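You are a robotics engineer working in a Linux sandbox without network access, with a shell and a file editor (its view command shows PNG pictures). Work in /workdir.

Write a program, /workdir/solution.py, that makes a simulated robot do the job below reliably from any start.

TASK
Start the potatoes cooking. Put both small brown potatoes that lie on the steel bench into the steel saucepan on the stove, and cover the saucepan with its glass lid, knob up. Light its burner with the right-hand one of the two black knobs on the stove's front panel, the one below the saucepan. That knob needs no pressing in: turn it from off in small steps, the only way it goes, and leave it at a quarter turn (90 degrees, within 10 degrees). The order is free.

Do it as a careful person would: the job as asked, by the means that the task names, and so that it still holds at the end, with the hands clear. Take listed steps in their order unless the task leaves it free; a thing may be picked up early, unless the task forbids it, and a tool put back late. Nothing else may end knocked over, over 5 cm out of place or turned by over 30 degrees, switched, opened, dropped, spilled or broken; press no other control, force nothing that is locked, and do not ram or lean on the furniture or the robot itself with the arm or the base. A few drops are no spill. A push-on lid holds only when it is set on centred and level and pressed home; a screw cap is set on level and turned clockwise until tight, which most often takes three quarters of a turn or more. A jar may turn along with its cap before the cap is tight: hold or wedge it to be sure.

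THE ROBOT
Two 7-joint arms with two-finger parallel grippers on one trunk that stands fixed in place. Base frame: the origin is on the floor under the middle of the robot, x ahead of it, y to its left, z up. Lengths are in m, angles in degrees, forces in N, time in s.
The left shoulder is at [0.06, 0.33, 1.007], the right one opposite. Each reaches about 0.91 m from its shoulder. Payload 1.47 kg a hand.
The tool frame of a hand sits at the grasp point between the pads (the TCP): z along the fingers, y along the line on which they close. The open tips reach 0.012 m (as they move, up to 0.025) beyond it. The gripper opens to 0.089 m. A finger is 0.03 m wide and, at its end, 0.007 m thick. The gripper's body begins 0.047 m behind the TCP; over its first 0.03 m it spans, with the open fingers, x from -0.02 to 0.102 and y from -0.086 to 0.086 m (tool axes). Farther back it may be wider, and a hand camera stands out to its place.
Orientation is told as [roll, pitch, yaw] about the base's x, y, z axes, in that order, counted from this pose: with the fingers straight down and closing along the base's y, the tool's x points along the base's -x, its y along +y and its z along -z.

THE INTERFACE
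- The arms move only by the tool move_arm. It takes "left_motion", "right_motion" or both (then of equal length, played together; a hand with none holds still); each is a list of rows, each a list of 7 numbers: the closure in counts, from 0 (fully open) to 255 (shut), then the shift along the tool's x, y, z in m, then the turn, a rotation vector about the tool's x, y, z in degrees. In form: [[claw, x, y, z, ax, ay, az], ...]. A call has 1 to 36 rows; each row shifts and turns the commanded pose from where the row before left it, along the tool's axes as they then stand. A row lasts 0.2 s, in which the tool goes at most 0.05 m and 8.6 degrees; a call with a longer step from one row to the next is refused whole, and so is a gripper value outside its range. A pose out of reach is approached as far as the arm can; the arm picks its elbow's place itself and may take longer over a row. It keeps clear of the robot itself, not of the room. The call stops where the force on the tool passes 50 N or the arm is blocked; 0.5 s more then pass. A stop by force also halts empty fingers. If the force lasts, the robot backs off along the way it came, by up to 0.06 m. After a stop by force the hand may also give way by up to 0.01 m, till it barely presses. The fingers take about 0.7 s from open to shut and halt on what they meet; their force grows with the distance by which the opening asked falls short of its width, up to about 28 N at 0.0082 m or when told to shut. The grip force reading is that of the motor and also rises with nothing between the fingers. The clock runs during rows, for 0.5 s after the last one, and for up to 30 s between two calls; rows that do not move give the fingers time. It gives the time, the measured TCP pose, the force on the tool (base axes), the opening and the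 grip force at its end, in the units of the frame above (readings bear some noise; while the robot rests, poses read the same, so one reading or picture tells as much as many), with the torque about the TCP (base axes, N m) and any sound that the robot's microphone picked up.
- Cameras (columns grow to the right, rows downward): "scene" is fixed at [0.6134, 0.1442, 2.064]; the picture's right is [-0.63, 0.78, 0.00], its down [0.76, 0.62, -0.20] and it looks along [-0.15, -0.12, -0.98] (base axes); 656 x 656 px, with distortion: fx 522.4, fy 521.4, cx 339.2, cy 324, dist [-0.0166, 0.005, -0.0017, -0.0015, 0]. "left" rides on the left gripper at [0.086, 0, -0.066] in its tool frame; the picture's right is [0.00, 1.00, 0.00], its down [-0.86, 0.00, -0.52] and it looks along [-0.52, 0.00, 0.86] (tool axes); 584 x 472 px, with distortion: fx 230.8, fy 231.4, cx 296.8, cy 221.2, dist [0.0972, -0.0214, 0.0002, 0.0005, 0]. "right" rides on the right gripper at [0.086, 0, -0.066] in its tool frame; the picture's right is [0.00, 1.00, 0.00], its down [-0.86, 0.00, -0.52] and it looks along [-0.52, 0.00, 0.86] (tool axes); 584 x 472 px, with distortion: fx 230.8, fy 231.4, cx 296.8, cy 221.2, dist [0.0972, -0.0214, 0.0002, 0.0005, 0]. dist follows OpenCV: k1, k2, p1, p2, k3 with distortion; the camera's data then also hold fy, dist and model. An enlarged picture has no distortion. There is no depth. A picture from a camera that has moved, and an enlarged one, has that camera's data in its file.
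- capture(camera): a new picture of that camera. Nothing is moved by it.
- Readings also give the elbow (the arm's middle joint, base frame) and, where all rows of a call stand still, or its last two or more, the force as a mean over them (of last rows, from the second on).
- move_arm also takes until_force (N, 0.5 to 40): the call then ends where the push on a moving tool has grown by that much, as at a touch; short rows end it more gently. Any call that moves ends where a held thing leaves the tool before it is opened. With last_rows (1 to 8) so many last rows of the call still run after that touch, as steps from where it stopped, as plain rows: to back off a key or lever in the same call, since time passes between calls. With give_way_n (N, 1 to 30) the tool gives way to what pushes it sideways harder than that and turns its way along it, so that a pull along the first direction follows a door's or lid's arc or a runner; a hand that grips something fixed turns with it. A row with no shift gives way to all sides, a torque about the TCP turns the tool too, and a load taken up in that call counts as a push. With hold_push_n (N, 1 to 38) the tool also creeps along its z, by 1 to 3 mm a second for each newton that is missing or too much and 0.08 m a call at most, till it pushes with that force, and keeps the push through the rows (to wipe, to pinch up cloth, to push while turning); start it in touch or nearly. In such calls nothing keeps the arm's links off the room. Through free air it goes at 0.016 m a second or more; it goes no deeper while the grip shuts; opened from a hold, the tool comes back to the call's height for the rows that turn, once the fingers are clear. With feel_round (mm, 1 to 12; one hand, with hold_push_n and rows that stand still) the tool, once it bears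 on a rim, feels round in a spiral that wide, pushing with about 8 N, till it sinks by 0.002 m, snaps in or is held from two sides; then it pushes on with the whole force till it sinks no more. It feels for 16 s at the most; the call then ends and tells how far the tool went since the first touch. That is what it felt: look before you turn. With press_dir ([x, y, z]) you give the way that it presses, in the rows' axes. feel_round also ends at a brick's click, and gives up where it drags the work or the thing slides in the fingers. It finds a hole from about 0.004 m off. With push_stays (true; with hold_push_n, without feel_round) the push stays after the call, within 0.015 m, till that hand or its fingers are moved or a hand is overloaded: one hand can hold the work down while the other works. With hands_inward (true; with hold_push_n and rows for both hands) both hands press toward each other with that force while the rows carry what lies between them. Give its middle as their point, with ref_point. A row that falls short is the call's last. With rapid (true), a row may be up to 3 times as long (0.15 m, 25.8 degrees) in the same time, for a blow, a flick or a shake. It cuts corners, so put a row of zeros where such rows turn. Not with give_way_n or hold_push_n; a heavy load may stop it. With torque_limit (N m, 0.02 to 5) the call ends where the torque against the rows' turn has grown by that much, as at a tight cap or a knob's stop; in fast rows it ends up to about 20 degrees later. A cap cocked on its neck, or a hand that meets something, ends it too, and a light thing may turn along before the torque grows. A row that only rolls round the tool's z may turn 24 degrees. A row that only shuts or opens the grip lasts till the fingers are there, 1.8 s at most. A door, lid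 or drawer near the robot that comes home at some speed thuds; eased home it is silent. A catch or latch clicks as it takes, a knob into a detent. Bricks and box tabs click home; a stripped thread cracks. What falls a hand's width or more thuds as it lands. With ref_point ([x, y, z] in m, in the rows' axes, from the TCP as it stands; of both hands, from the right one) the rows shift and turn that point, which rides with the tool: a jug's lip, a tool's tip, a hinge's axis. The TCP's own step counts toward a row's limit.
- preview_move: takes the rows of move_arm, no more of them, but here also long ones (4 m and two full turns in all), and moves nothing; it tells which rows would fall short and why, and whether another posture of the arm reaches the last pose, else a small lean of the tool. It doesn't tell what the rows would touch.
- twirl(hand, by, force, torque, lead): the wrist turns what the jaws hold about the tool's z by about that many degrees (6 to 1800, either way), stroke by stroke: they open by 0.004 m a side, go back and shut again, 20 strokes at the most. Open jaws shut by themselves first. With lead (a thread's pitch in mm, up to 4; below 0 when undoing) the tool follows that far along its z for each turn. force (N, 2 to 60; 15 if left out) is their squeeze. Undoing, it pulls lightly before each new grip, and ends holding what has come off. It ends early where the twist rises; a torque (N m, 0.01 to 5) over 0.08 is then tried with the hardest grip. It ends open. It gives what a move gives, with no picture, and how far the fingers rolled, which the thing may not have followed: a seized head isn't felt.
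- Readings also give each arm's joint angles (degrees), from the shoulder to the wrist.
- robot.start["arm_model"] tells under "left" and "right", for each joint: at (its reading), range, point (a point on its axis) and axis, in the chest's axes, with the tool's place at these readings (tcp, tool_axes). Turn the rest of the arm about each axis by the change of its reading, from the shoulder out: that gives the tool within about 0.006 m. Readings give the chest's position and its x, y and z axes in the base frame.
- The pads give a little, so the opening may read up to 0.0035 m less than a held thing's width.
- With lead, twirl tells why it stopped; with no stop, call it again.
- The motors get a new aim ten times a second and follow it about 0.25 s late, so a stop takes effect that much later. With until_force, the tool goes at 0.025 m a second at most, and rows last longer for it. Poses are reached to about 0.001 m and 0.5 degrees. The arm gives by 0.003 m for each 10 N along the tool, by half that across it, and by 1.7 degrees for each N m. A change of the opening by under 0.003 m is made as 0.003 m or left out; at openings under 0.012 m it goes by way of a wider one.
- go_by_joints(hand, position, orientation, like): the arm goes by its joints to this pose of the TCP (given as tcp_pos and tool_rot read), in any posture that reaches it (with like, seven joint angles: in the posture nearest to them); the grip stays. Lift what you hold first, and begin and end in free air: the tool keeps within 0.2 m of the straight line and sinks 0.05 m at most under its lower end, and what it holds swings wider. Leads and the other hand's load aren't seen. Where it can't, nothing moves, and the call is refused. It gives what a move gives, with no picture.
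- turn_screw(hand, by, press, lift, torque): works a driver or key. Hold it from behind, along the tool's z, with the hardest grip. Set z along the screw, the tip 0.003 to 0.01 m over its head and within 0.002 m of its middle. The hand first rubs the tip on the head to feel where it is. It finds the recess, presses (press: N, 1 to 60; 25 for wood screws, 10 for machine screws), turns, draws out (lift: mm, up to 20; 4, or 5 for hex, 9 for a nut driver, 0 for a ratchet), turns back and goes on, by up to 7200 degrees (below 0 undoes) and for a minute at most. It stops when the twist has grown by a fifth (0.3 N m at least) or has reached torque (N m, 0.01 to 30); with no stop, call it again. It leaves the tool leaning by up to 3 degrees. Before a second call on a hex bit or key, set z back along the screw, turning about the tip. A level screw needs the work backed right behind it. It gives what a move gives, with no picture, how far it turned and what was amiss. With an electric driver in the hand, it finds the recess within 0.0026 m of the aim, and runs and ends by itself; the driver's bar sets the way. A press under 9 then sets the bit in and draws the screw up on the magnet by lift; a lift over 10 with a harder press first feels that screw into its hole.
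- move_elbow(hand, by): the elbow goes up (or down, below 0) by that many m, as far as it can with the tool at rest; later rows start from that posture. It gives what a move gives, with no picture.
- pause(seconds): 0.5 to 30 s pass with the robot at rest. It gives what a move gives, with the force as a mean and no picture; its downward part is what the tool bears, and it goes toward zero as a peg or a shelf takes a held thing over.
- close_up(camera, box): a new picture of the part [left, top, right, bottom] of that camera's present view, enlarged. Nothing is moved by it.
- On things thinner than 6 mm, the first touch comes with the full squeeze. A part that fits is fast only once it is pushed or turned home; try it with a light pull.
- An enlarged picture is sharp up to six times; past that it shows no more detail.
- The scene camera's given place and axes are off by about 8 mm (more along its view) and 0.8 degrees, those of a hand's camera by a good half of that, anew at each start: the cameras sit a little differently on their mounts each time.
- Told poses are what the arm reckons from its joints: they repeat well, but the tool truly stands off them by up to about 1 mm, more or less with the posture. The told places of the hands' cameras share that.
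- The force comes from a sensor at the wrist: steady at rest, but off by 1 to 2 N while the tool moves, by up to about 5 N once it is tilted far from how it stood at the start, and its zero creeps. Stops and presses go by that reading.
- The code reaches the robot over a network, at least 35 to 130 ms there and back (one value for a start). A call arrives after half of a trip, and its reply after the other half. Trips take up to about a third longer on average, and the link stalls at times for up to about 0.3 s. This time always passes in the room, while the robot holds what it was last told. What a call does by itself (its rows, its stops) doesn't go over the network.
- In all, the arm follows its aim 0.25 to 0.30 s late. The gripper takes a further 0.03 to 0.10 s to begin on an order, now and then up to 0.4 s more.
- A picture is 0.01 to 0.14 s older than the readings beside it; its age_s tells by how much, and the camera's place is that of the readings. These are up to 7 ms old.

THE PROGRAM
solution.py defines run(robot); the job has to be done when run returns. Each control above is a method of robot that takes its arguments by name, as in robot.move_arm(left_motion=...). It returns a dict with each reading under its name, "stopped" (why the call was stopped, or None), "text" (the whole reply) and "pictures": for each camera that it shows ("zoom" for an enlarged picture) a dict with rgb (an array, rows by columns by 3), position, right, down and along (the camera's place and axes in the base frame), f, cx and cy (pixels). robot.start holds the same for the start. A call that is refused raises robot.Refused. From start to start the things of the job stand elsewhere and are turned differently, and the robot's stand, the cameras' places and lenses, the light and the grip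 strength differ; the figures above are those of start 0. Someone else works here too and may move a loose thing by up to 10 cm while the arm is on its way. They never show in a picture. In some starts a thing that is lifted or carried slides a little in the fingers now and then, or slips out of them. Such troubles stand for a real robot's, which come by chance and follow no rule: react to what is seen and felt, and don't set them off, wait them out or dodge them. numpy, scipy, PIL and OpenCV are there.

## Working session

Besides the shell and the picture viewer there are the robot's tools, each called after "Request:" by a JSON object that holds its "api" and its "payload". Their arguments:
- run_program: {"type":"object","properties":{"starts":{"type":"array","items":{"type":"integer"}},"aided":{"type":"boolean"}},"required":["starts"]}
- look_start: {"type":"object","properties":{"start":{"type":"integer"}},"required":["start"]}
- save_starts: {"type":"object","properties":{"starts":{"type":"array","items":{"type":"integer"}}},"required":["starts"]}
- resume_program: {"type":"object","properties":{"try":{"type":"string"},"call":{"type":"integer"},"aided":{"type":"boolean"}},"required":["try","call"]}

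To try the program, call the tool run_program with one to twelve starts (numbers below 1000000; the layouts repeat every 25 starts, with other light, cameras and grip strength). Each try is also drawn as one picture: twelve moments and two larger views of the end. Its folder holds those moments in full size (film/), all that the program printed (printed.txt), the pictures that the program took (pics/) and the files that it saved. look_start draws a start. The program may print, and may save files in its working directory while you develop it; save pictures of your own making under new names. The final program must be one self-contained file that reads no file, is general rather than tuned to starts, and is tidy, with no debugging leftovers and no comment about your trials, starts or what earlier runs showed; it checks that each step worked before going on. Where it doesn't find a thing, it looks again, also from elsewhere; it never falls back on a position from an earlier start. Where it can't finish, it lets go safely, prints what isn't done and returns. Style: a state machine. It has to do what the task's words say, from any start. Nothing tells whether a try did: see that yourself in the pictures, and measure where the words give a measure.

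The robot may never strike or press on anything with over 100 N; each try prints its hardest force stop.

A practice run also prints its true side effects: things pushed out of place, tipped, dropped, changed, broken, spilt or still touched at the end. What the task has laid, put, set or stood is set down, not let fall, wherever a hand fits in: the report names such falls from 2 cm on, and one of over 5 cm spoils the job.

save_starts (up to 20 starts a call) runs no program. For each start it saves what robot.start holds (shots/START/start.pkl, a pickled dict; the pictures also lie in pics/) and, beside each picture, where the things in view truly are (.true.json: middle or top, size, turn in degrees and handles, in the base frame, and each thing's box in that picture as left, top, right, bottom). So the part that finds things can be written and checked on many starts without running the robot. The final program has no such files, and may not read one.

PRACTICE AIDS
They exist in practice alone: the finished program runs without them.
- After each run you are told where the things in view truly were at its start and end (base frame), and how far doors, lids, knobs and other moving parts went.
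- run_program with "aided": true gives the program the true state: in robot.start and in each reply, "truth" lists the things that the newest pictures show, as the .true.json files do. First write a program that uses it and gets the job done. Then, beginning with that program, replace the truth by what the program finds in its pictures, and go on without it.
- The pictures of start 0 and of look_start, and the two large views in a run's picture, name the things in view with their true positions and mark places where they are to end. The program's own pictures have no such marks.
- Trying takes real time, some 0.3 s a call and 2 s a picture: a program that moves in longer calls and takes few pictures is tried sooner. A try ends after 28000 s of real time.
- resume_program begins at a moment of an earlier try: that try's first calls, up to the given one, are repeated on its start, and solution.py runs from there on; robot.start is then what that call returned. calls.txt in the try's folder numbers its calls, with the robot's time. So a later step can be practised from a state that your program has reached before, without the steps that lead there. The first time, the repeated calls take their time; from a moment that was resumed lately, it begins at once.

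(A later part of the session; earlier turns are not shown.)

```bash
cd /workdir; cat src/e_plans.py
```

```text
# ---------------------------------------------------------------- grasps and ways

Grasp = namedtuple("Grasp", "pose opening hover")
POTATO_AHEAD = 0.010                            # a held potato's middle lies this far beyond the TCP
LID_HELD = np.array([-0.005, 0.0, 0.012])       # the middle of a held lid's knob, in tool axes
SPHERE = np.vstack([np.cos(lift) * CIRCLE[::6] + np.sin(lift) * UP for lift in np.linspace(-1.4, 1.4, 6)])


def potato_points(ahead=POTATO_AHEAD):
    return POTATO_HALF[1] * SPHERE + (0, 0, ahead)


def potato_grasps(hand, potato):
    """Ways to set the fingers about a potato that touch nothing else, the best first."""
    choices = []
    outward = heading_of(potato.place - hand.chain.shoulder)
    twists, tilts = np.array(list(product(range(0, 360, 10), (-40, -20, 0, 15, 30, 40, 50, 60)))).T
    axes = np.array([hand_axes(potato.heading + twist, tilt) for twist, tilt in zip(twists, tilts)])
    across = 2 * np.hypot(POTATO_HALF[0] * np.sin(np.radians(twists)), POTATO_HALF[1] * np.cos(np.radians(twists)))
    awkward = (1.5 * abs(np.sin(np.radians(twists))) + abs(tilts - 10) / 50
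               + 0.5 * (1 - np.cos(np.radians(potato.heading + twists - outward))))
    for opening, ahead in product((OPEN, 0.066, 0.054), (POTATO_AHEAD, 0.016, 0.023)):
        points = hand_points(opening, 2 * POTATO_HALF[1]) @ axes.transpose(0, 2, 1)
        places = potato.place - ahead * axes[:, :, 2]
        lowest = potato.place[2] - POTATO_HALF[2] + 0.003 - points[..., 2].min(1)
        places[:, 2] = np.maximum(places[:, 2], lowest)
        room = hand.kitchen.room(places[:, None] + points, [id(potato)]).min(1)
        costs = (awkward + 12 * (OPEN - opening) + 150 * (ahead - POTATO_AHEAD)
                 + 60 * np.maximum(0.025 - room, 0) + 400 * np.maximum(0.007 - room, 0))
        for index in np.flatnonzero((room > 0.002) & (opening > across + 0.011)):
            pose = Pose(places[index], axes[index])
            choices.append((costs[index], Grasp(pose, opening, drawn_back(pose, 0.06))))
    return [grasp for _, grasp in sorted(choices, key=lambda choice: choice[0])]


def potato_lift(pose):
    return [raised(pose, 0.003), drawn_back(raised(pose, 0.003), 0.035)]


def potato_releases(hand, width, load):
    """Poses for letting a held potato go close over the pan's floor, the best first."""
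    kitchen, choices = hand.kitchen, []
    body = np.vstack([hand_points(width, width + 0.010), load])
    outward = heading_of(kitchen.pan - hand.chain.shoulder)
    pan_axes = turn("z", outward)
    spots = lattice(np.array([0.024, 0, 0.008]), (0.016, 0.024, 0.008), 0.004)[:, ::2].reshape(-1, 3)
    place_for_next = at_height(kitchen.pan + pan_axes @ (0.028, -0.024, 0), PAN_FLOOR + POTATO_HALF[2])
    others = [potato.place for potato in kitchen.in_pan] or [place_for_next]
    for swing, tilt, roll in product((-20, 0, 20), range(20, 50, 5), (-55, -30, 0, 30, 55)):
        axes = hand_axes(outward + swing, tilt, roll)
        points, held = body @ axes.T, load @ axes.T
        places = at_height(kitchen.pan - held.mean(0), PAN_FLOOR - points[:, 2].min()) + spots @ pan_axes.T
        places = places[wrist_stretch(hand.chain.shoulder, places, axes) < WRIST_REACH]
        if len(places) == 0:
            continue
        placed = places[:, None] + points[points[:, 2] < 0.10]
        room = from_ring(placed, kitchen.pan, PAN_RADIUS, BENCH, PAN_RIM, PAN_INSIDE).min(1)
        fall = places[:, 2] + held[:, 2].min() - PAN_FLOOR
        merit = (np.minimum(room, 0.010) - 2 * np.maximum(0.005 - room, 0)
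                 - 0.2 * fall - 0.5 * np.maximum(fall - 0.012, 0))
        for other in others:
            merit += 0.5 * np.minimum(np.linalg.norm(placed - other, axis=-1).min(1) - POTATO_HALF[0], 0)
        if room[merit.argmax()] > 0.002:
            choices.append((merit.max(), Pose(places[merit.argmax()], axes)))
    return [pose for _, pose in sorted(choices, key=lambda choice: -choice[0])]


def over_rim(goal, body, slant=0.0):
    """The goal raised till all is over the pan's rim; slant 1 draws back along the fingers."""
    rise = PAN_RIM + 0.015 - (goal.place + body @ goal.axes.T)[:, 2].min()
    back = (1 - slant) * UP + slant * goal.axes[:, 2] / goal.axes[2, 2]
    return Pose(goal.place + rise * back, goal.axes)


def way_to_pan(hand, way, goal, body, slant=0.0):
    """Carry low to the stove's front, rise there and stop over the pan, from where the goal is free."""
    knob, over = hand.kitchen.knob, over_rim(goal, body, slant)
    points = body @ goal.axes.T
    beyond = ((over.place + points - knob.place) @ knob.axes[:, 0])[points[:, 2] < 0.06].max()
    front = Pose(over.place - (beyond + 0.02) * knob.axes[:, 0], goal.axes)
    foot = Pose(at_height(front.place, BENCH + 0.04 - points[:, 2].min()), goal.axes)
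    way = hand.rehearse(hand.route(way, foot, body), [front, over], body, 0.010)
    return way if hand.rehearse(way, [goal], hand_points(0.04), 0.001) else None


def plan_release(hand, way, releases, body):
    """The first of the releases to which a way leads on from this one, and that way; else None."""
    for goal in releases[:8]:
        onward = way_to_pan(hand, way, goal, body, slant=0.6)
        if onward:
            return goal, onward
    return None


def plan_potato(hand, potato):
    """A grasp of the potato from which it can be carried into the pan."""
    releases = potato_releases(hand, 0.04, potato_points())
    carrying = np.vstack([hand_points(0.04), potato_points()])
    for grasp in potato_grasps(hand, potato)[:60]:
        body = hand_points(grasp.opening)
        way = hand.route(hand.here, grasp.hover, body)
        way = hand.rehearse(way, [grasp.pose], body, 0.001, [id(potato)])
        with hand.kitchen.lacking(potato):
            way = hand.rehearse(way, potato_lift(grasp.pose), hand_points(0.04), 0.001)
            if way and plan_release(hand, way, releases, carrying):
                return grasp
    raise Trouble("no grasp of the potato leads to the pan")


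def lid_points(lid, tool):
    """Points on the lid at a pose of its knob, in the axes of the tool that holds it."""
    rings = [(LID_RADIUS, LID_SINK), (PAN_INSIDE - 0.002, 0.0), (0.05, LID_GLASS)]
    local = np.vstack([radius * CIRCLE[::2] + (height - LID_HEAD) * UP for radius, height in rings])
    return (lid.place + local @ lid.axes.T - tool.place) @ tool.axes


def lid_pose(head, heading, tilt):
    axes = hand_axes(heading, tilt)
    return Pose(head - axes @ LID_HELD, axes)


def lid_grasp(pose):
    return Grasp(pose, OPEN, raised(drawn_back(pose, 0.04), 0.02))


def lid_seat(kitchen):
    """Where the middle of the lid's knob is when the lid sits on the pan."""
    return kitchen.pan + (LID_HEAD - LID_SINK) * UP


def seat_poses(hand):
    """Poses of the hand that set the lid on the pan and are in reach, the most upright first."""
    seat = lid_seat(hand.kitchen)
    poses = [lid_pose(seat, heading_of(seat - hand.chain.shoulder), tilt) for tilt in range(30, 66, 3)]
    return [pose for pose in poses
            if wrist_stretch(hand.chain.shoulder, pose.place, pose.axes) < WRIST_REACH - 0.010]


def lid_lift(kitchen, pose):
    """Stops that free the lid: a little up, out from under the stove's knobs, and up again."""
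    inward = kitchen.knob.axes[:, 0]
    overlap = (kitchen.lid - kitchen.knob.place) @ inward + LID_RADIUS + 0.02
    out = shifted(pose, 0.006 * UP - max(overlap, 0) * inward)
    return [raised(pose, 0.006), out, raised(out, 0.03)]


def plan_lid(hand):
    """A grasp of the lid's knob from which the lid can be set level on the pan."""
    kitchen = hand.kitchen
    for goal in seat_poses(hand):
        load = lid_points(Pose(lid_seat(kitchen), np.eye(3)), goal)
        outward = heading_of(goal.axes[:, 2])
        for heading in sorted(range(-105, 120, 15), key=lambda angle: abs(angle - outward)):
            grasp = lid_grasp(lid_pose(kitchen.lid, heading, 180 - lean_of(goal)))
            way = hand.route(hand.here, grasp.hover, hand_points(OPEN))
            way = hand.rehearse(way, [grasp.pose], hand_points(OPEN, 0.04), 0.008, ["lid"])
            way = hand.rehearse(way, lid_lift(kitchen, grasp.pose), hand_points(0.04), 0.008, ["lid"])
            with kitchen.lacking(kitchen.lid):
                if way and way_to_pan(hand, way, goal, np.vstack([hand_points(0.04), load])):
                    return grasp
    raise Trouble("no grasp of the lid leads to the pan")


def knob_pose(knob, angle, depth=0.009):
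    """The hand on the knob's bar, with the tips this deep on it, when the knob has this angle."""
    axes = knob.axes @ hand_axes(0, 78 - angle / 9, -angle)
    tips = knob.place + depth * knob.axes[:, 0]
    return Pose(tips - finger_tip(0.008) * axes[:, 2], axes)
```

```bash
cd /workdir; cat src/f_job.py; cat dev/wrap.py dev/lib.py build.sh
```

```text
# ---------------------------------------------------------------- the state machine

def viewpoints(tilt, *stands):
    return [Pose(np.array(place), hand_axes(heading, tilt)) for place, heading in stands]


STOVE_VIEWS = viewpoints(62, ((0.50, -0.10, 1.17), 10), ((0.52, -0.26, 1.20), 35), ((0.50, 0.02, 1.20), -5))
POTATO_VIEWS = viewpoints(35, ((0.38, -0.36, 1.12), 0), ((0.38, 0.05, 1.12), 20), ((0.55, -0.48, 1.14), -10))
LID_VIEWS = viewpoints(35, ((0.36, 0.40, 1.12), 0), ((0.38, 0.05, 1.12), -20), ((0.40, -0.12, 1.14), -40))
PAN_VIEWS = viewpoints(50, ((-0.09, -0.04, 0.11), 20), ((-0.07, -0.07, 0.13), 35))       # from the pan
KNOB_VIEWS = viewpoints(62, ((-0.34, 0.10, -0.06), 10), ((-0.36, 0.16, -0.05), 0), ((-0.31, 0.04, -0.07), 20))
BENCH_MIDDLE = np.array([0.47, -0.03, BENCH])
BENCH_SPAN = (0.29, 0.63)
MOST_VISITS = 12                                # to any one state
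MOST_TROUBLES = 12

AFTER_TROUBLE = {"approach_potato": "find_potato", "take_potato": "find_potato",
                 "carry_potato": "count_potatoes", "release_potato": "count_potatoes",
                 "approach_lid": "find_lid", "take_lid": "find_lid", "carry_lid": "find_lid",
                 "set_lid": "check_lid", "check_lid": "find_lid", "retake_lid": "check_lid",
                 "turn_knob": "check_knob"}


class Job:
    """Each state is a method that does one step, checks it and names the next state."""

    def __init__(self, robot):
        self.kitchen = Kitchen([])
        self.left, self.right = (Hand(robot, name, self.kitchen) for name in ("left", "right"))
        self.kitchen.shoulders = [self.left.chain.shoulder, self.right.chain.shoulder]
        self.visits = Counter()
        self.undone = ["potatoes", "lid", "knob"]
        self.delivered = 0                      # potatoes let go inside the pan
        self.potato = None                      # the one that is being fetched
        self.grasp = None
        self.release = None                     # the pose for letting it go
        self.held_lid = None                    # the pose of the lid's knob in tool axes
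        self.knob_angle = 0.0

    def in_turn(self, state, choices):
        """A different choice at each visit to a state."""
        return choices[(self.visits[state] - 1) % len(choices)]

    def finish(self, part):
        if part in self.undone:
            self.undone.remove(part)

    # the stove

    def see_pan(self, hand, near, span):
        pan, clarity = find_pan([hand.look()], near, (span, span))
        note("pan", pan - near, clarity)
        if clarity < 0.28:
            raise Trouble("the saucepan does not show where it should")
        self.kitchen.pan = pan

    def clear_view(self):
        self.left.go_home()
        self.see_lid(self.left.look(), BENCH_MIDDLE, BENCH_SPAN)
        self.left.go_aside()
        return "find_pan"

    def find_pan(self):
        hand, kitchen = self.right, self.kitchen
        hand.go_home()
        views = [hand.look()]
        hand.go(self.in_turn("find_pan", STOVE_VIEWS))
        views.append(hand.look())
        rough, _ = find_pan(views, (0.72, -0.05), (0.2, 0.3))
        hand.go(shifted(PAN_VIEWS[0], rough))
        self.see_pan(hand, rough, 0.03)
        kitchen.handle = find_handle(views, kitchen.pan)
        kitchen.bowl = find_bowl(views, kitchen.pan + (-0.1, -0.3, 0), (0.2, 0.2))
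        note("handle", heading_of(kitchen.handle), "bowl", kitchen.bowl)
        return "find_knobs"

    def find_knobs(self):
        hand, pan = self.right, self.kitchen.pan
        hand.go_home()
        hand.go(shifted(self.in_turn("find_knobs", KNOB_VIEWS), pan))
        view = hand.look()
        marks = []
        for rough in upright_marks(view, pan + (-0.2, 0.2, 0), 0.3)[:4]:
            marks += upright_marks(hand.look_closer(view, rough, 0.05), rough, 0.015)[:1]
        for right, left in product(marks, marks):
            if 0.2 < left[1] - right[1] < 0.4 and abs(left[0] - right[0]) < 0.06 and abs(right[1] - pan[1]) < 0.12:
                self.kitchen.knob = Pose(at_height(right, KNOB_AXIS), turn("z", heading_of(left - right) - 90))
                note("knob", right, heading_of(left - right) - 90)
                return "find_potato"
        raise Trouble("the stove's two knobs do not show")

    # the potatoes

    def see_potatoes(self, near, span):
        """The potatoes that the right hand sees on the free part of the bench."""
        seen = find_potatoes(self.right.look(), at_height(near, BENCH + POTATO_HALF[2]), span)
        loose = [id(potato) for potato in self.kitchen.potatoes] + ["lid", "knob"]
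        note("seen", [(p.place[:2], round(p.heading), round(float(p.contrast), 2)) for p in seen])
        return [potato for potato in seen if potato.contrast > 0.3 and self.kitchen.room(potato.place, loose) > 0]

    def follow_potato(self, span):
        """Look for the chosen potato again and note where it is; tell how far off it was."""
        old, kitchen = self.potato, self.kitchen
        others = [potato for potato in kitchen.potatoes if potato is not old]
        seen = [potato for potato in self.see_potatoes(old.place, (span, span))
                if all(apart(potato.place, other.place) > 0.02 for other in others)]
        if not seen:
            raise Trouble("the potato is no longer there")
        self.potato = min(seen, key=lambda potato: apart(potato.place, old.place))
        kitchen.potatoes = others + [self.potato]
        return self.potato.place - old.place

    def find_potato(self):
        hand, kitchen = self.right, self.kitchen
        hand.go_home()
        hand.grip(OPEN)
        found = []
        for pose in [hand.home] + POTATO_VIEWS:
            hand.go(pose)
            found += [potato for potato in self.see_potatoes(BENCH_MIDDLE, BENCH_SPAN)
                      if all(apart(potato.place, other.place) > 0.03 for other in found)]
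            if len(found) >= max(2 - len(kitchen.in_pan), 1):
                break
        kitchen.potatoes = found
        if not found and max(self.delivered, len(kitchen.in_pan)) >= 2:
            self.finish("potatoes")
            return "sight_pan"
        if not found:
            raise Trouble("no potato shows on the bench")
        self.potato = found[0]
        hand.go_home()
        return "approach_potato"

    def approach_potato(self):
        hand = self.right
        grasp = plan_potato(hand, self.potato)
        hand.grip(grasp.opening)
        hand.go(grasp.hover)
        shift = self.follow_potato(0.16)
        points = grasp.pose.place + hand_points(grasp.opening) @ grasp.pose.axes.T
        before, after = (self.kitchen.room(at, [id(self.potato)]).min() for at in (points, points + shift))
        if np.linalg.norm(shift) > 0.012 or after < min(before - 0.001, 0.007):
            return "approach_potato"
        self.grasp = Grasp(shifted(grasp.pose, shift), grasp.opening, shifted(grasp.hover, shift))
        return "take_potato"

    def take_potato(self):
        hand, grasp = self.right, self.grasp
        hand.follow([grasp.hover])
        if hand.feel(grasp.pose, 5) > 0.006:
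            raise Trouble("the fingers met something on the way to the potato")
        if np.linalg.norm(self.follow_potato(0.08)) > 0.007:
            hand.follow([grasp.hover])
            return "approach_potato"
        hand.grip(0)
        if not 0.025 < hand.width < 0.056:
            hand.grip(grasp.opening)
            raise Trouble("the fingers did not get the potato")
        hand.load = POTATO_HALF[1] * SPHERE + (self.potato.place - hand.pose.place) @ hand.pose.axes * (1, 0, 1)
        self.kitchen.remove(self.potato)
        hand.follow(potato_lift(hand.aim), 0.01)
        return "carry_potato"

    def carry_potato(self):
        hand = self.right
        plan = plan_release(hand, hand.here, potato_releases(hand, hand.width, hand.load), hand.body())
        if plan is None:
            raise Trouble("no way leads the potato into the pan")
        self.release, way = plan
        hand.follow(way.stops[1:])
        return "release_potato"

    def release_potato(self):
        hand, planned = self.right, self.kitchen.pan
        self.see_pan(hand, planned, 0.02)
        over, goal = (shifted(pose, self.kitchen.pan - planned) for pose in (hand.aim, self.release))
        for _ in range(3):
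            hand.follow([over], 0.015)
            unladen = hand.told("force")
            short = hand.feel(goal, 4)
            note("short", short)
            if not hand.holds():
                raise Trouble("the potato has slipped out of the fingers")
            if short < 0.018:
                hand.let_go(0.010)
                self.delivered += 1
                hand.follow([over], 0.015)
                return "count_potatoes"
            inward = at_height(self.kitchen.pan - hand.pose.place, 0)
            push = at_height(hand.told("force") - unladen, 0)
            away = push if np.linalg.norm(push) > 1.0 else inward
            goal = shifted(goal, 0.005 * away / np.linalg.norm(away))
        hand.follow([over], 0.015)
        raise Trouble("the hand does not get down into the pan")

    def count_potatoes(self):
        hand, kitchen = self.right, self.kitchen
        floor = at_height(kitchen.pan, PAN_FLOOR + POTATO_HALF[2])
        for pose in PAN_VIEWS:
            hand.go(shifted(pose, kitchen.pan))
            hand.grip(OPEN)
            seen = find_potatoes(hand.look_closer(hand.look(), floor, 0.14), floor, (0.11, 0.11))
            kitchen.in_pan = [potato for potato in seen if apart(potato.place, floor) < PAN_INSIDE - 0.008]
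            note("in pan", [((p.place - floor)[:2], round(float(p.contrast), 2)) for p in seen])
            if len(kitchen.in_pan) >= self.delivered:
                break
        if len(kitchen.in_pan) < 2 or self.delivered < 2:
            return "find_potato"
        kitchen.potatoes = []
        self.finish("potatoes")
        return "sight_pan"

    # the lid

    def see_lid(self, view, near, span):
        """Note where a view shows the lid on the bench; tell whether it does."""
        head, clarity = find_lid(view, at_height(near, BENCH + LID_HEAD), span)
        note("lid", head, clarity)
        if clarity > 0.28:
            self.kitchen.lid = head
        return clarity > 0.28

    def measure_lid(self, near, span=0.014):
        lid, clarity = fit_lid(self.left.look(), near, span)
        note("lid fit", lid.place - near, np.degrees(lid.axes[:2, 2]), clarity)
        if clarity < 0.8:
            raise Trouble("the lid does not show where it should")
        return lid

    def sight_pan(self):
        """Place the pan once more, with the camera that is to guide the lid."""
        hand = self.left
        self.right.go_aside()
        hand.go_home()
        hand.go(raised(seat_poses(hand)[0], 0.024))
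        self.see_pan(hand, self.kitchen.pan, 0.02)
        return "find_lid"

    def find_lid(self):
        hand = self.left
        hand.go_home()
        hand.grip(OPEN)
        for pose in [hand.home] + LID_VIEWS:
            hand.go(pose)
            if self.see_lid(hand.look(), BENCH_MIDDLE, BENCH_SPAN):
                hand.go_home()
                return "approach_lid"
        raise Trouble("the lid does not show on the bench")

    def approach_lid(self):
        hand, kitchen = self.left, self.kitchen
        grasp, planned = plan_lid(hand), kitchen.lid
        hand.go(grasp.hover)
        view = hand.look()
        if not self.see_lid(view, planned, (0.14, 0.14)):
            raise Trouble("the lid is no longer there")
        if apart(kitchen.lid, planned) > 0.012:
            return "approach_lid"
        self.grasp = lid_grasp(shifted(grasp.pose, kitchen.lid - planned))
        return "take_lid"

    def grip_lid(self):
        """Go in on the lid's knob, see that it is between the fingers, and grip it."""
        hand, kitchen = self.left, self.kitchen
        hand.follow([self.grasp.hover])
        if hand.feel(self.grasp.pose, 5) > 0.004:
            raise Trouble("the fingers met something on the way to the lid's knob")
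        lid = self.measure_lid(kitchen.lid)
        if apart(lid.place, kitchen.lid) > 0.006:
            raise Trouble("the lid's knob is not between the fingers")
        hand.follow([shifted(hand.aim, at_height(lid.place - kitchen.lid, 0))])
        hand.grip(0)
        if not 0.030 < hand.width < 0.046:
            hand.grip(OPEN)
            raise Trouble("the fingers did not get the lid's knob")
        self.hold_lid(Pose(hand.pose.place + hand.pose.axes @ LID_HELD, lid.axes))

    def hold_lid(self, lid):
        tool = self.left.pose
        self.left.load = lid_points(lid, tool)
        self.held_lid = Pose((lid.place - tool.place) @ tool.axes, tool.axes.T @ lid.axes)

    def lid_goal(self, axes):
        """The hand's pose, with these axes, that has the held lid's flange in the pan's mouth."""
        flange = self.held_lid.place - LID_HEAD * self.held_lid.axes[:, 2]
        return Pose(self.kitchen.pan - LID_SINK * UP - axes @ flange, axes)

    def take_lid(self):
        self.grip_lid()
        stops = lid_lift(self.kitchen, self.left.aim)
        self.kitchen.lid = None
        self.left.follow(stops, 0.01)
        return "carry_lid"

    def carry_lid(self):
        hand = self.left
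        swing = heading_of(self.kitchen.pan - hand.chain.shoulder) - heading_of(hand.aim.axes[:, 2])
        way = way_to_pan(hand, hand.here, self.lid_goal(turn("z", swing) @ hand.aim.axes), hand.body())
        if way is None:
            raise Trouble("no way leads the lid to the pan")
        hand.follow(way.stops[1:])
        return "set_lid"

    def set_lid(self):
        hand = self.left
        for _ in range(4):
            self.hold_lid(self.measure_lid(hand.pose.place + hand.pose.axes @ self.held_lid.place))
            lean = np.cross((hand.pose.axes @ self.held_lid.axes)[:, 2], UP)
            goal = self.lid_goal(hand.pose.axes)
            if np.linalg.norm(lean) > 0.06:
                goal = self.lid_goal(Rotation.from_rotvec(lean).as_matrix() @ hand.pose.axes)
            elif apart(goal.place, hand.pose.place) < 0.001:
                break
            over = over_rim(goal, hand.load)
            hand.follow([Pose(hand.aim.place + over.place - hand.pose.place,
                              over.axes @ hand.pose.axes.T @ hand.aim.axes)], 0.004)
        goal = shifted(hand.aim, at_height(goal.place, goal.place[2] - 0.004) - hand.pose.place)
        short = hand.feel(goal, 6, 0.002)
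        note("short", short)
        if short > 0.018 or not hand.holds():
            raise Trouble("the lid did not come down on the pan")
        hand.let_go(OPEN)
        hand.follow([lid_grasp(hand.aim).hover], 0.015)
        return "check_lid"

    def check_lid(self):
        hand, kitchen = self.left, self.kitchen
        seat = lid_seat(kitchen)
        pose = seat_poses(hand)[0]
        hand.grip(OPEN)
        hand.go(lid_grasp(pose).hover)
        lid = self.measure_lid(seat, 0.04)
        kitchen.lid = lid.place
        if lean_of(lid) < 1.6 and apart(lid.place, seat) < 0.005 or self.visits["check_lid"] > 4 and lean_of(lid) < 5:
            self.finish("lid")
            hand.go_aside()
            self.right.go_home()
            return "check_knob"
        kitchen.pan = kitchen.pan + 0.0007 * level(heading_of(lid.axes[:, 2]))
        self.grasp = lid_grasp(shifted(pose, lid.place - seat))
        return "retake_lid"

    def retake_lid(self):
        self.grip_lid()
        self.kitchen.lid = None
        self.left.follow([raised(self.left.aim, 0.02)], 0.005)
        return "set_lid"

    # the knob

    def check_knob(self):
        hand, knob = self.right, self.kitchen.knob
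        for back, up in ((0.05, 0.015), (0.07, 0.04), (0.04, 0.0)):
            hand.go(raised(drawn_back(knob_pose(knob, 0), back), up))
            hand.grip(OPEN)
            zoom = hand.look_closer(hand.look(), knob.place, 0.035)
            self.knob_angle = knob_angle(zoom, knob)
            note("angle", self.knob_angle)
            if self.knob_angle is not None:
                break
        else:
            raise Trouble("the knob's mark does not show")
        if abs(self.knob_angle - KNOB_GOAL) < 5:
            self.finish("knob")
            hand.go_home()
            return None
        if abs(self.knob_angle) < 3:
            self.knob_angle = 0.0
            for mark in upright_marks(zoom, knob.place, 0.012)[:1]:
                self.kitchen.knob = Pose(at_height(mark, KNOB_AXIS), knob.axes)
        return "turn_knob"

    def turn_knob(self):
        hand, knob, start = self.right, self.kitchen.knob, self.knob_angle
        hand.grip(0.024)
        hand.go(drawn_back(knob_pose(knob, start), 0.025))
        if hand.feel(knob_pose(knob, start), 5) > 0.004:
            raise Trouble("the fingers met something on the way to the knob")
        hand.grip(0)
        unladen = hand.told("torque")
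        for angle in np.linspace(start, KNOB_GOAL, int(abs(KNOB_GOAL - start) / 10.1) + 2)[1:]:
            free = hand.width > 0.005 and hand.glide([knob_pose(knob, angle)])
            if not free or np.linalg.norm(hand.told("torque") - unladen) > 1.2:
                hand.grip(0.022)
                raise Trouble("the knob does not follow the fingers")
        hand.grip(0.022)
        hand.follow([drawn_back(hand.aim, 0.04)], 0.01)
        return "check_knob"

    # when a step has not worked

    def put_down(self, hand):
        """Set what the hand holds on a free part of the bench."""
        axes, body = hand.pose.axes, hand.body()
        points = body @ axes.T
        middle = at_height(BENCH_MIDDLE - (0.05, 0, 0), BENCH + 0.02 - points[:, 2].min())
        spots = lattice(middle, (0.06, 0.3, 0), 0.03).reshape(-1, 3)
        room = self.kitchen.room(spots[:, None] + points).min(1)
        spot = spots[(np.minimum(room, 0.05) - 0.05 * apart(spots, hand.pose.place)).argmax()]
        hand.go(Pose(spot, axes))
        hand.feel(raised(hand.aim, -0.04), 4)
        hand.let_go(0.025)

    def make_safe(self):
        """Leave both hands empty and clear of things."""
        for hand in (self.left, self.right):
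            if hand.holds():
                self.put_down(hand)
            hand.load = hand.load[:0]
            if hand.pose.place[2] < PAN_RIM + 0.09:
                hand.draw_back()


def note(*what):
    NOTES.append(" ".join(str(w) for w in what))


NOTES = []


def run(robot):
    job, state, troubles = Job(robot), "clear_view", 0
    while state and troubles < MOST_TROUBLES and job.visits[state] < MOST_VISITS:
        job.visits[state] += 1
        try:
            state = getattr(job, state)()
        except (Trouble, robot.Refused) as trouble:
            print(f"{state}: {trouble}")
            state, troubles = AFTER_TROUBLE.get(state, state), troubles + 1
            try:
                job.make_safe()
            except (Trouble, robot.Refused) as further:
                print(f"making safe: {further}")
    print("Not done: " + ", ".join(job.undone) if job.undone else "All done.")

# ---- dev wrapper
import pickle as _pk
np.set_printoptions(precision=4, suppress=True, linewidth=200)
_inner=run
class _Spy:
    def __init__(s,r):
        s._r=r; s.start=r.start; s.Refused=r.Refused; s.log=[('start',{},r.start)]; s.txt=[]
    def __getattr__(s,n):
        f=getattr(s._r,n)
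        def g(**kw):
            import sys
            fr=sys._getframe(1); names=[]
            while fr: names.append(fr.f_code.co_name); fr=fr.f_back
            st=names[names.index('run')-1]
            s.txt+=['      # '+x for x in globals().get('NOTES',[])]; globals().get('NOTES',[]).clear()
            rep=f(**kw); s.log.append((n,kw,rep))
            if n in('move_arm','go_by_joints'):
                h=kw.get('hand') or ('left' if 'left_motion' in kw else 'right')
                s.txt.append(f"[{len(s.log)-1}] {st} {n[:2]} {h[0]} t{rep['time_s']} p{rep[h+'_tcp_pos']} r{rep[h+'_tool_rot']} q{np.round(rep[h+'_joint angles']).astype(int).tolist()} F{rep[h+'_force']} T{rep[h+'_torque']} w{rep[h+'_grip_width']} ".replace(', ',' ')+(('STOP '+rep['stopped']) if rep['stopped'] else '')+' '.join(l for l in rep['text'].split('\n') if 'sound' in l.lower() or 'heard' in l.lower()))
            else: s.txt.append(f"[{len(s.log)-1}] {st} {n}")
            return rep
        return g
def run(robot):
    spy=_Spy(robot)
    try: _inner(spy)
    finally: _pk.dump(spy.log,open('log.pkl','wb')); open('trace.txt','w').write('\n'.join(spy.txt)+'\n')
import glob as _g
for f in sorted(_g.glob('src/[a-e]_*.py')): exec(open(f).read())
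import pickle,glob,json,time,sys
np.set_printoptions(precision=1, suppress=True, linewidth=220)
def pose_of(rep,h): return Pose(np.array(rep[h+'_tcp_pos']),turn('xyz',*rep[h+'_tool_rot'])@FINGERS_DOWN)
def load(run):
    """views per hand in order: (kind, View, pose, truth, index)"""
    log=pickle.load(open(run+'/log.pkl','rb')); out={'left':[],'right':[],'scene':[]}
    for h in('left','right'):
        last=log[0][2]; S=[(View(last['pictures'][h]),pose_of(last,h))]; raw=[('start',last['pictures'][h],pose_of(last,h),last.get('truth'),0)]
        for i,(n,kw,rep) in enumerate(log[1:],1):
            if h+'_tcp_pos' in rep: last=rep
            if kw.get('camera')==h:
                pic=rep['pictures'][h if n=='capture' else 'zoom']
                if n=='capture' and len(S)<4 and last[h+'_grip_width']>0.0878: S.append((View(pic),pose_of(last,h)))
                raw.append((n,pic,pose_of(last,h),rep.get('truth'),i))
        sh=camera_shift(*zip(*S)); out[h+'_shift']=sh
        out[h]=[(n,View(p,sh),ps,t,i) for n,p,ps,t,i in raw]
    out['log']=log
    return out
def true_of(truth,name): return [np.array(t['centre']) for t in truth or [] if t['name']==name]
cd /workdir; cat src/*.py > solution.py; [ "$1" = final ] || cat dev/wrap.py >> solution.py; python3 -m py_compile solution.py
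```

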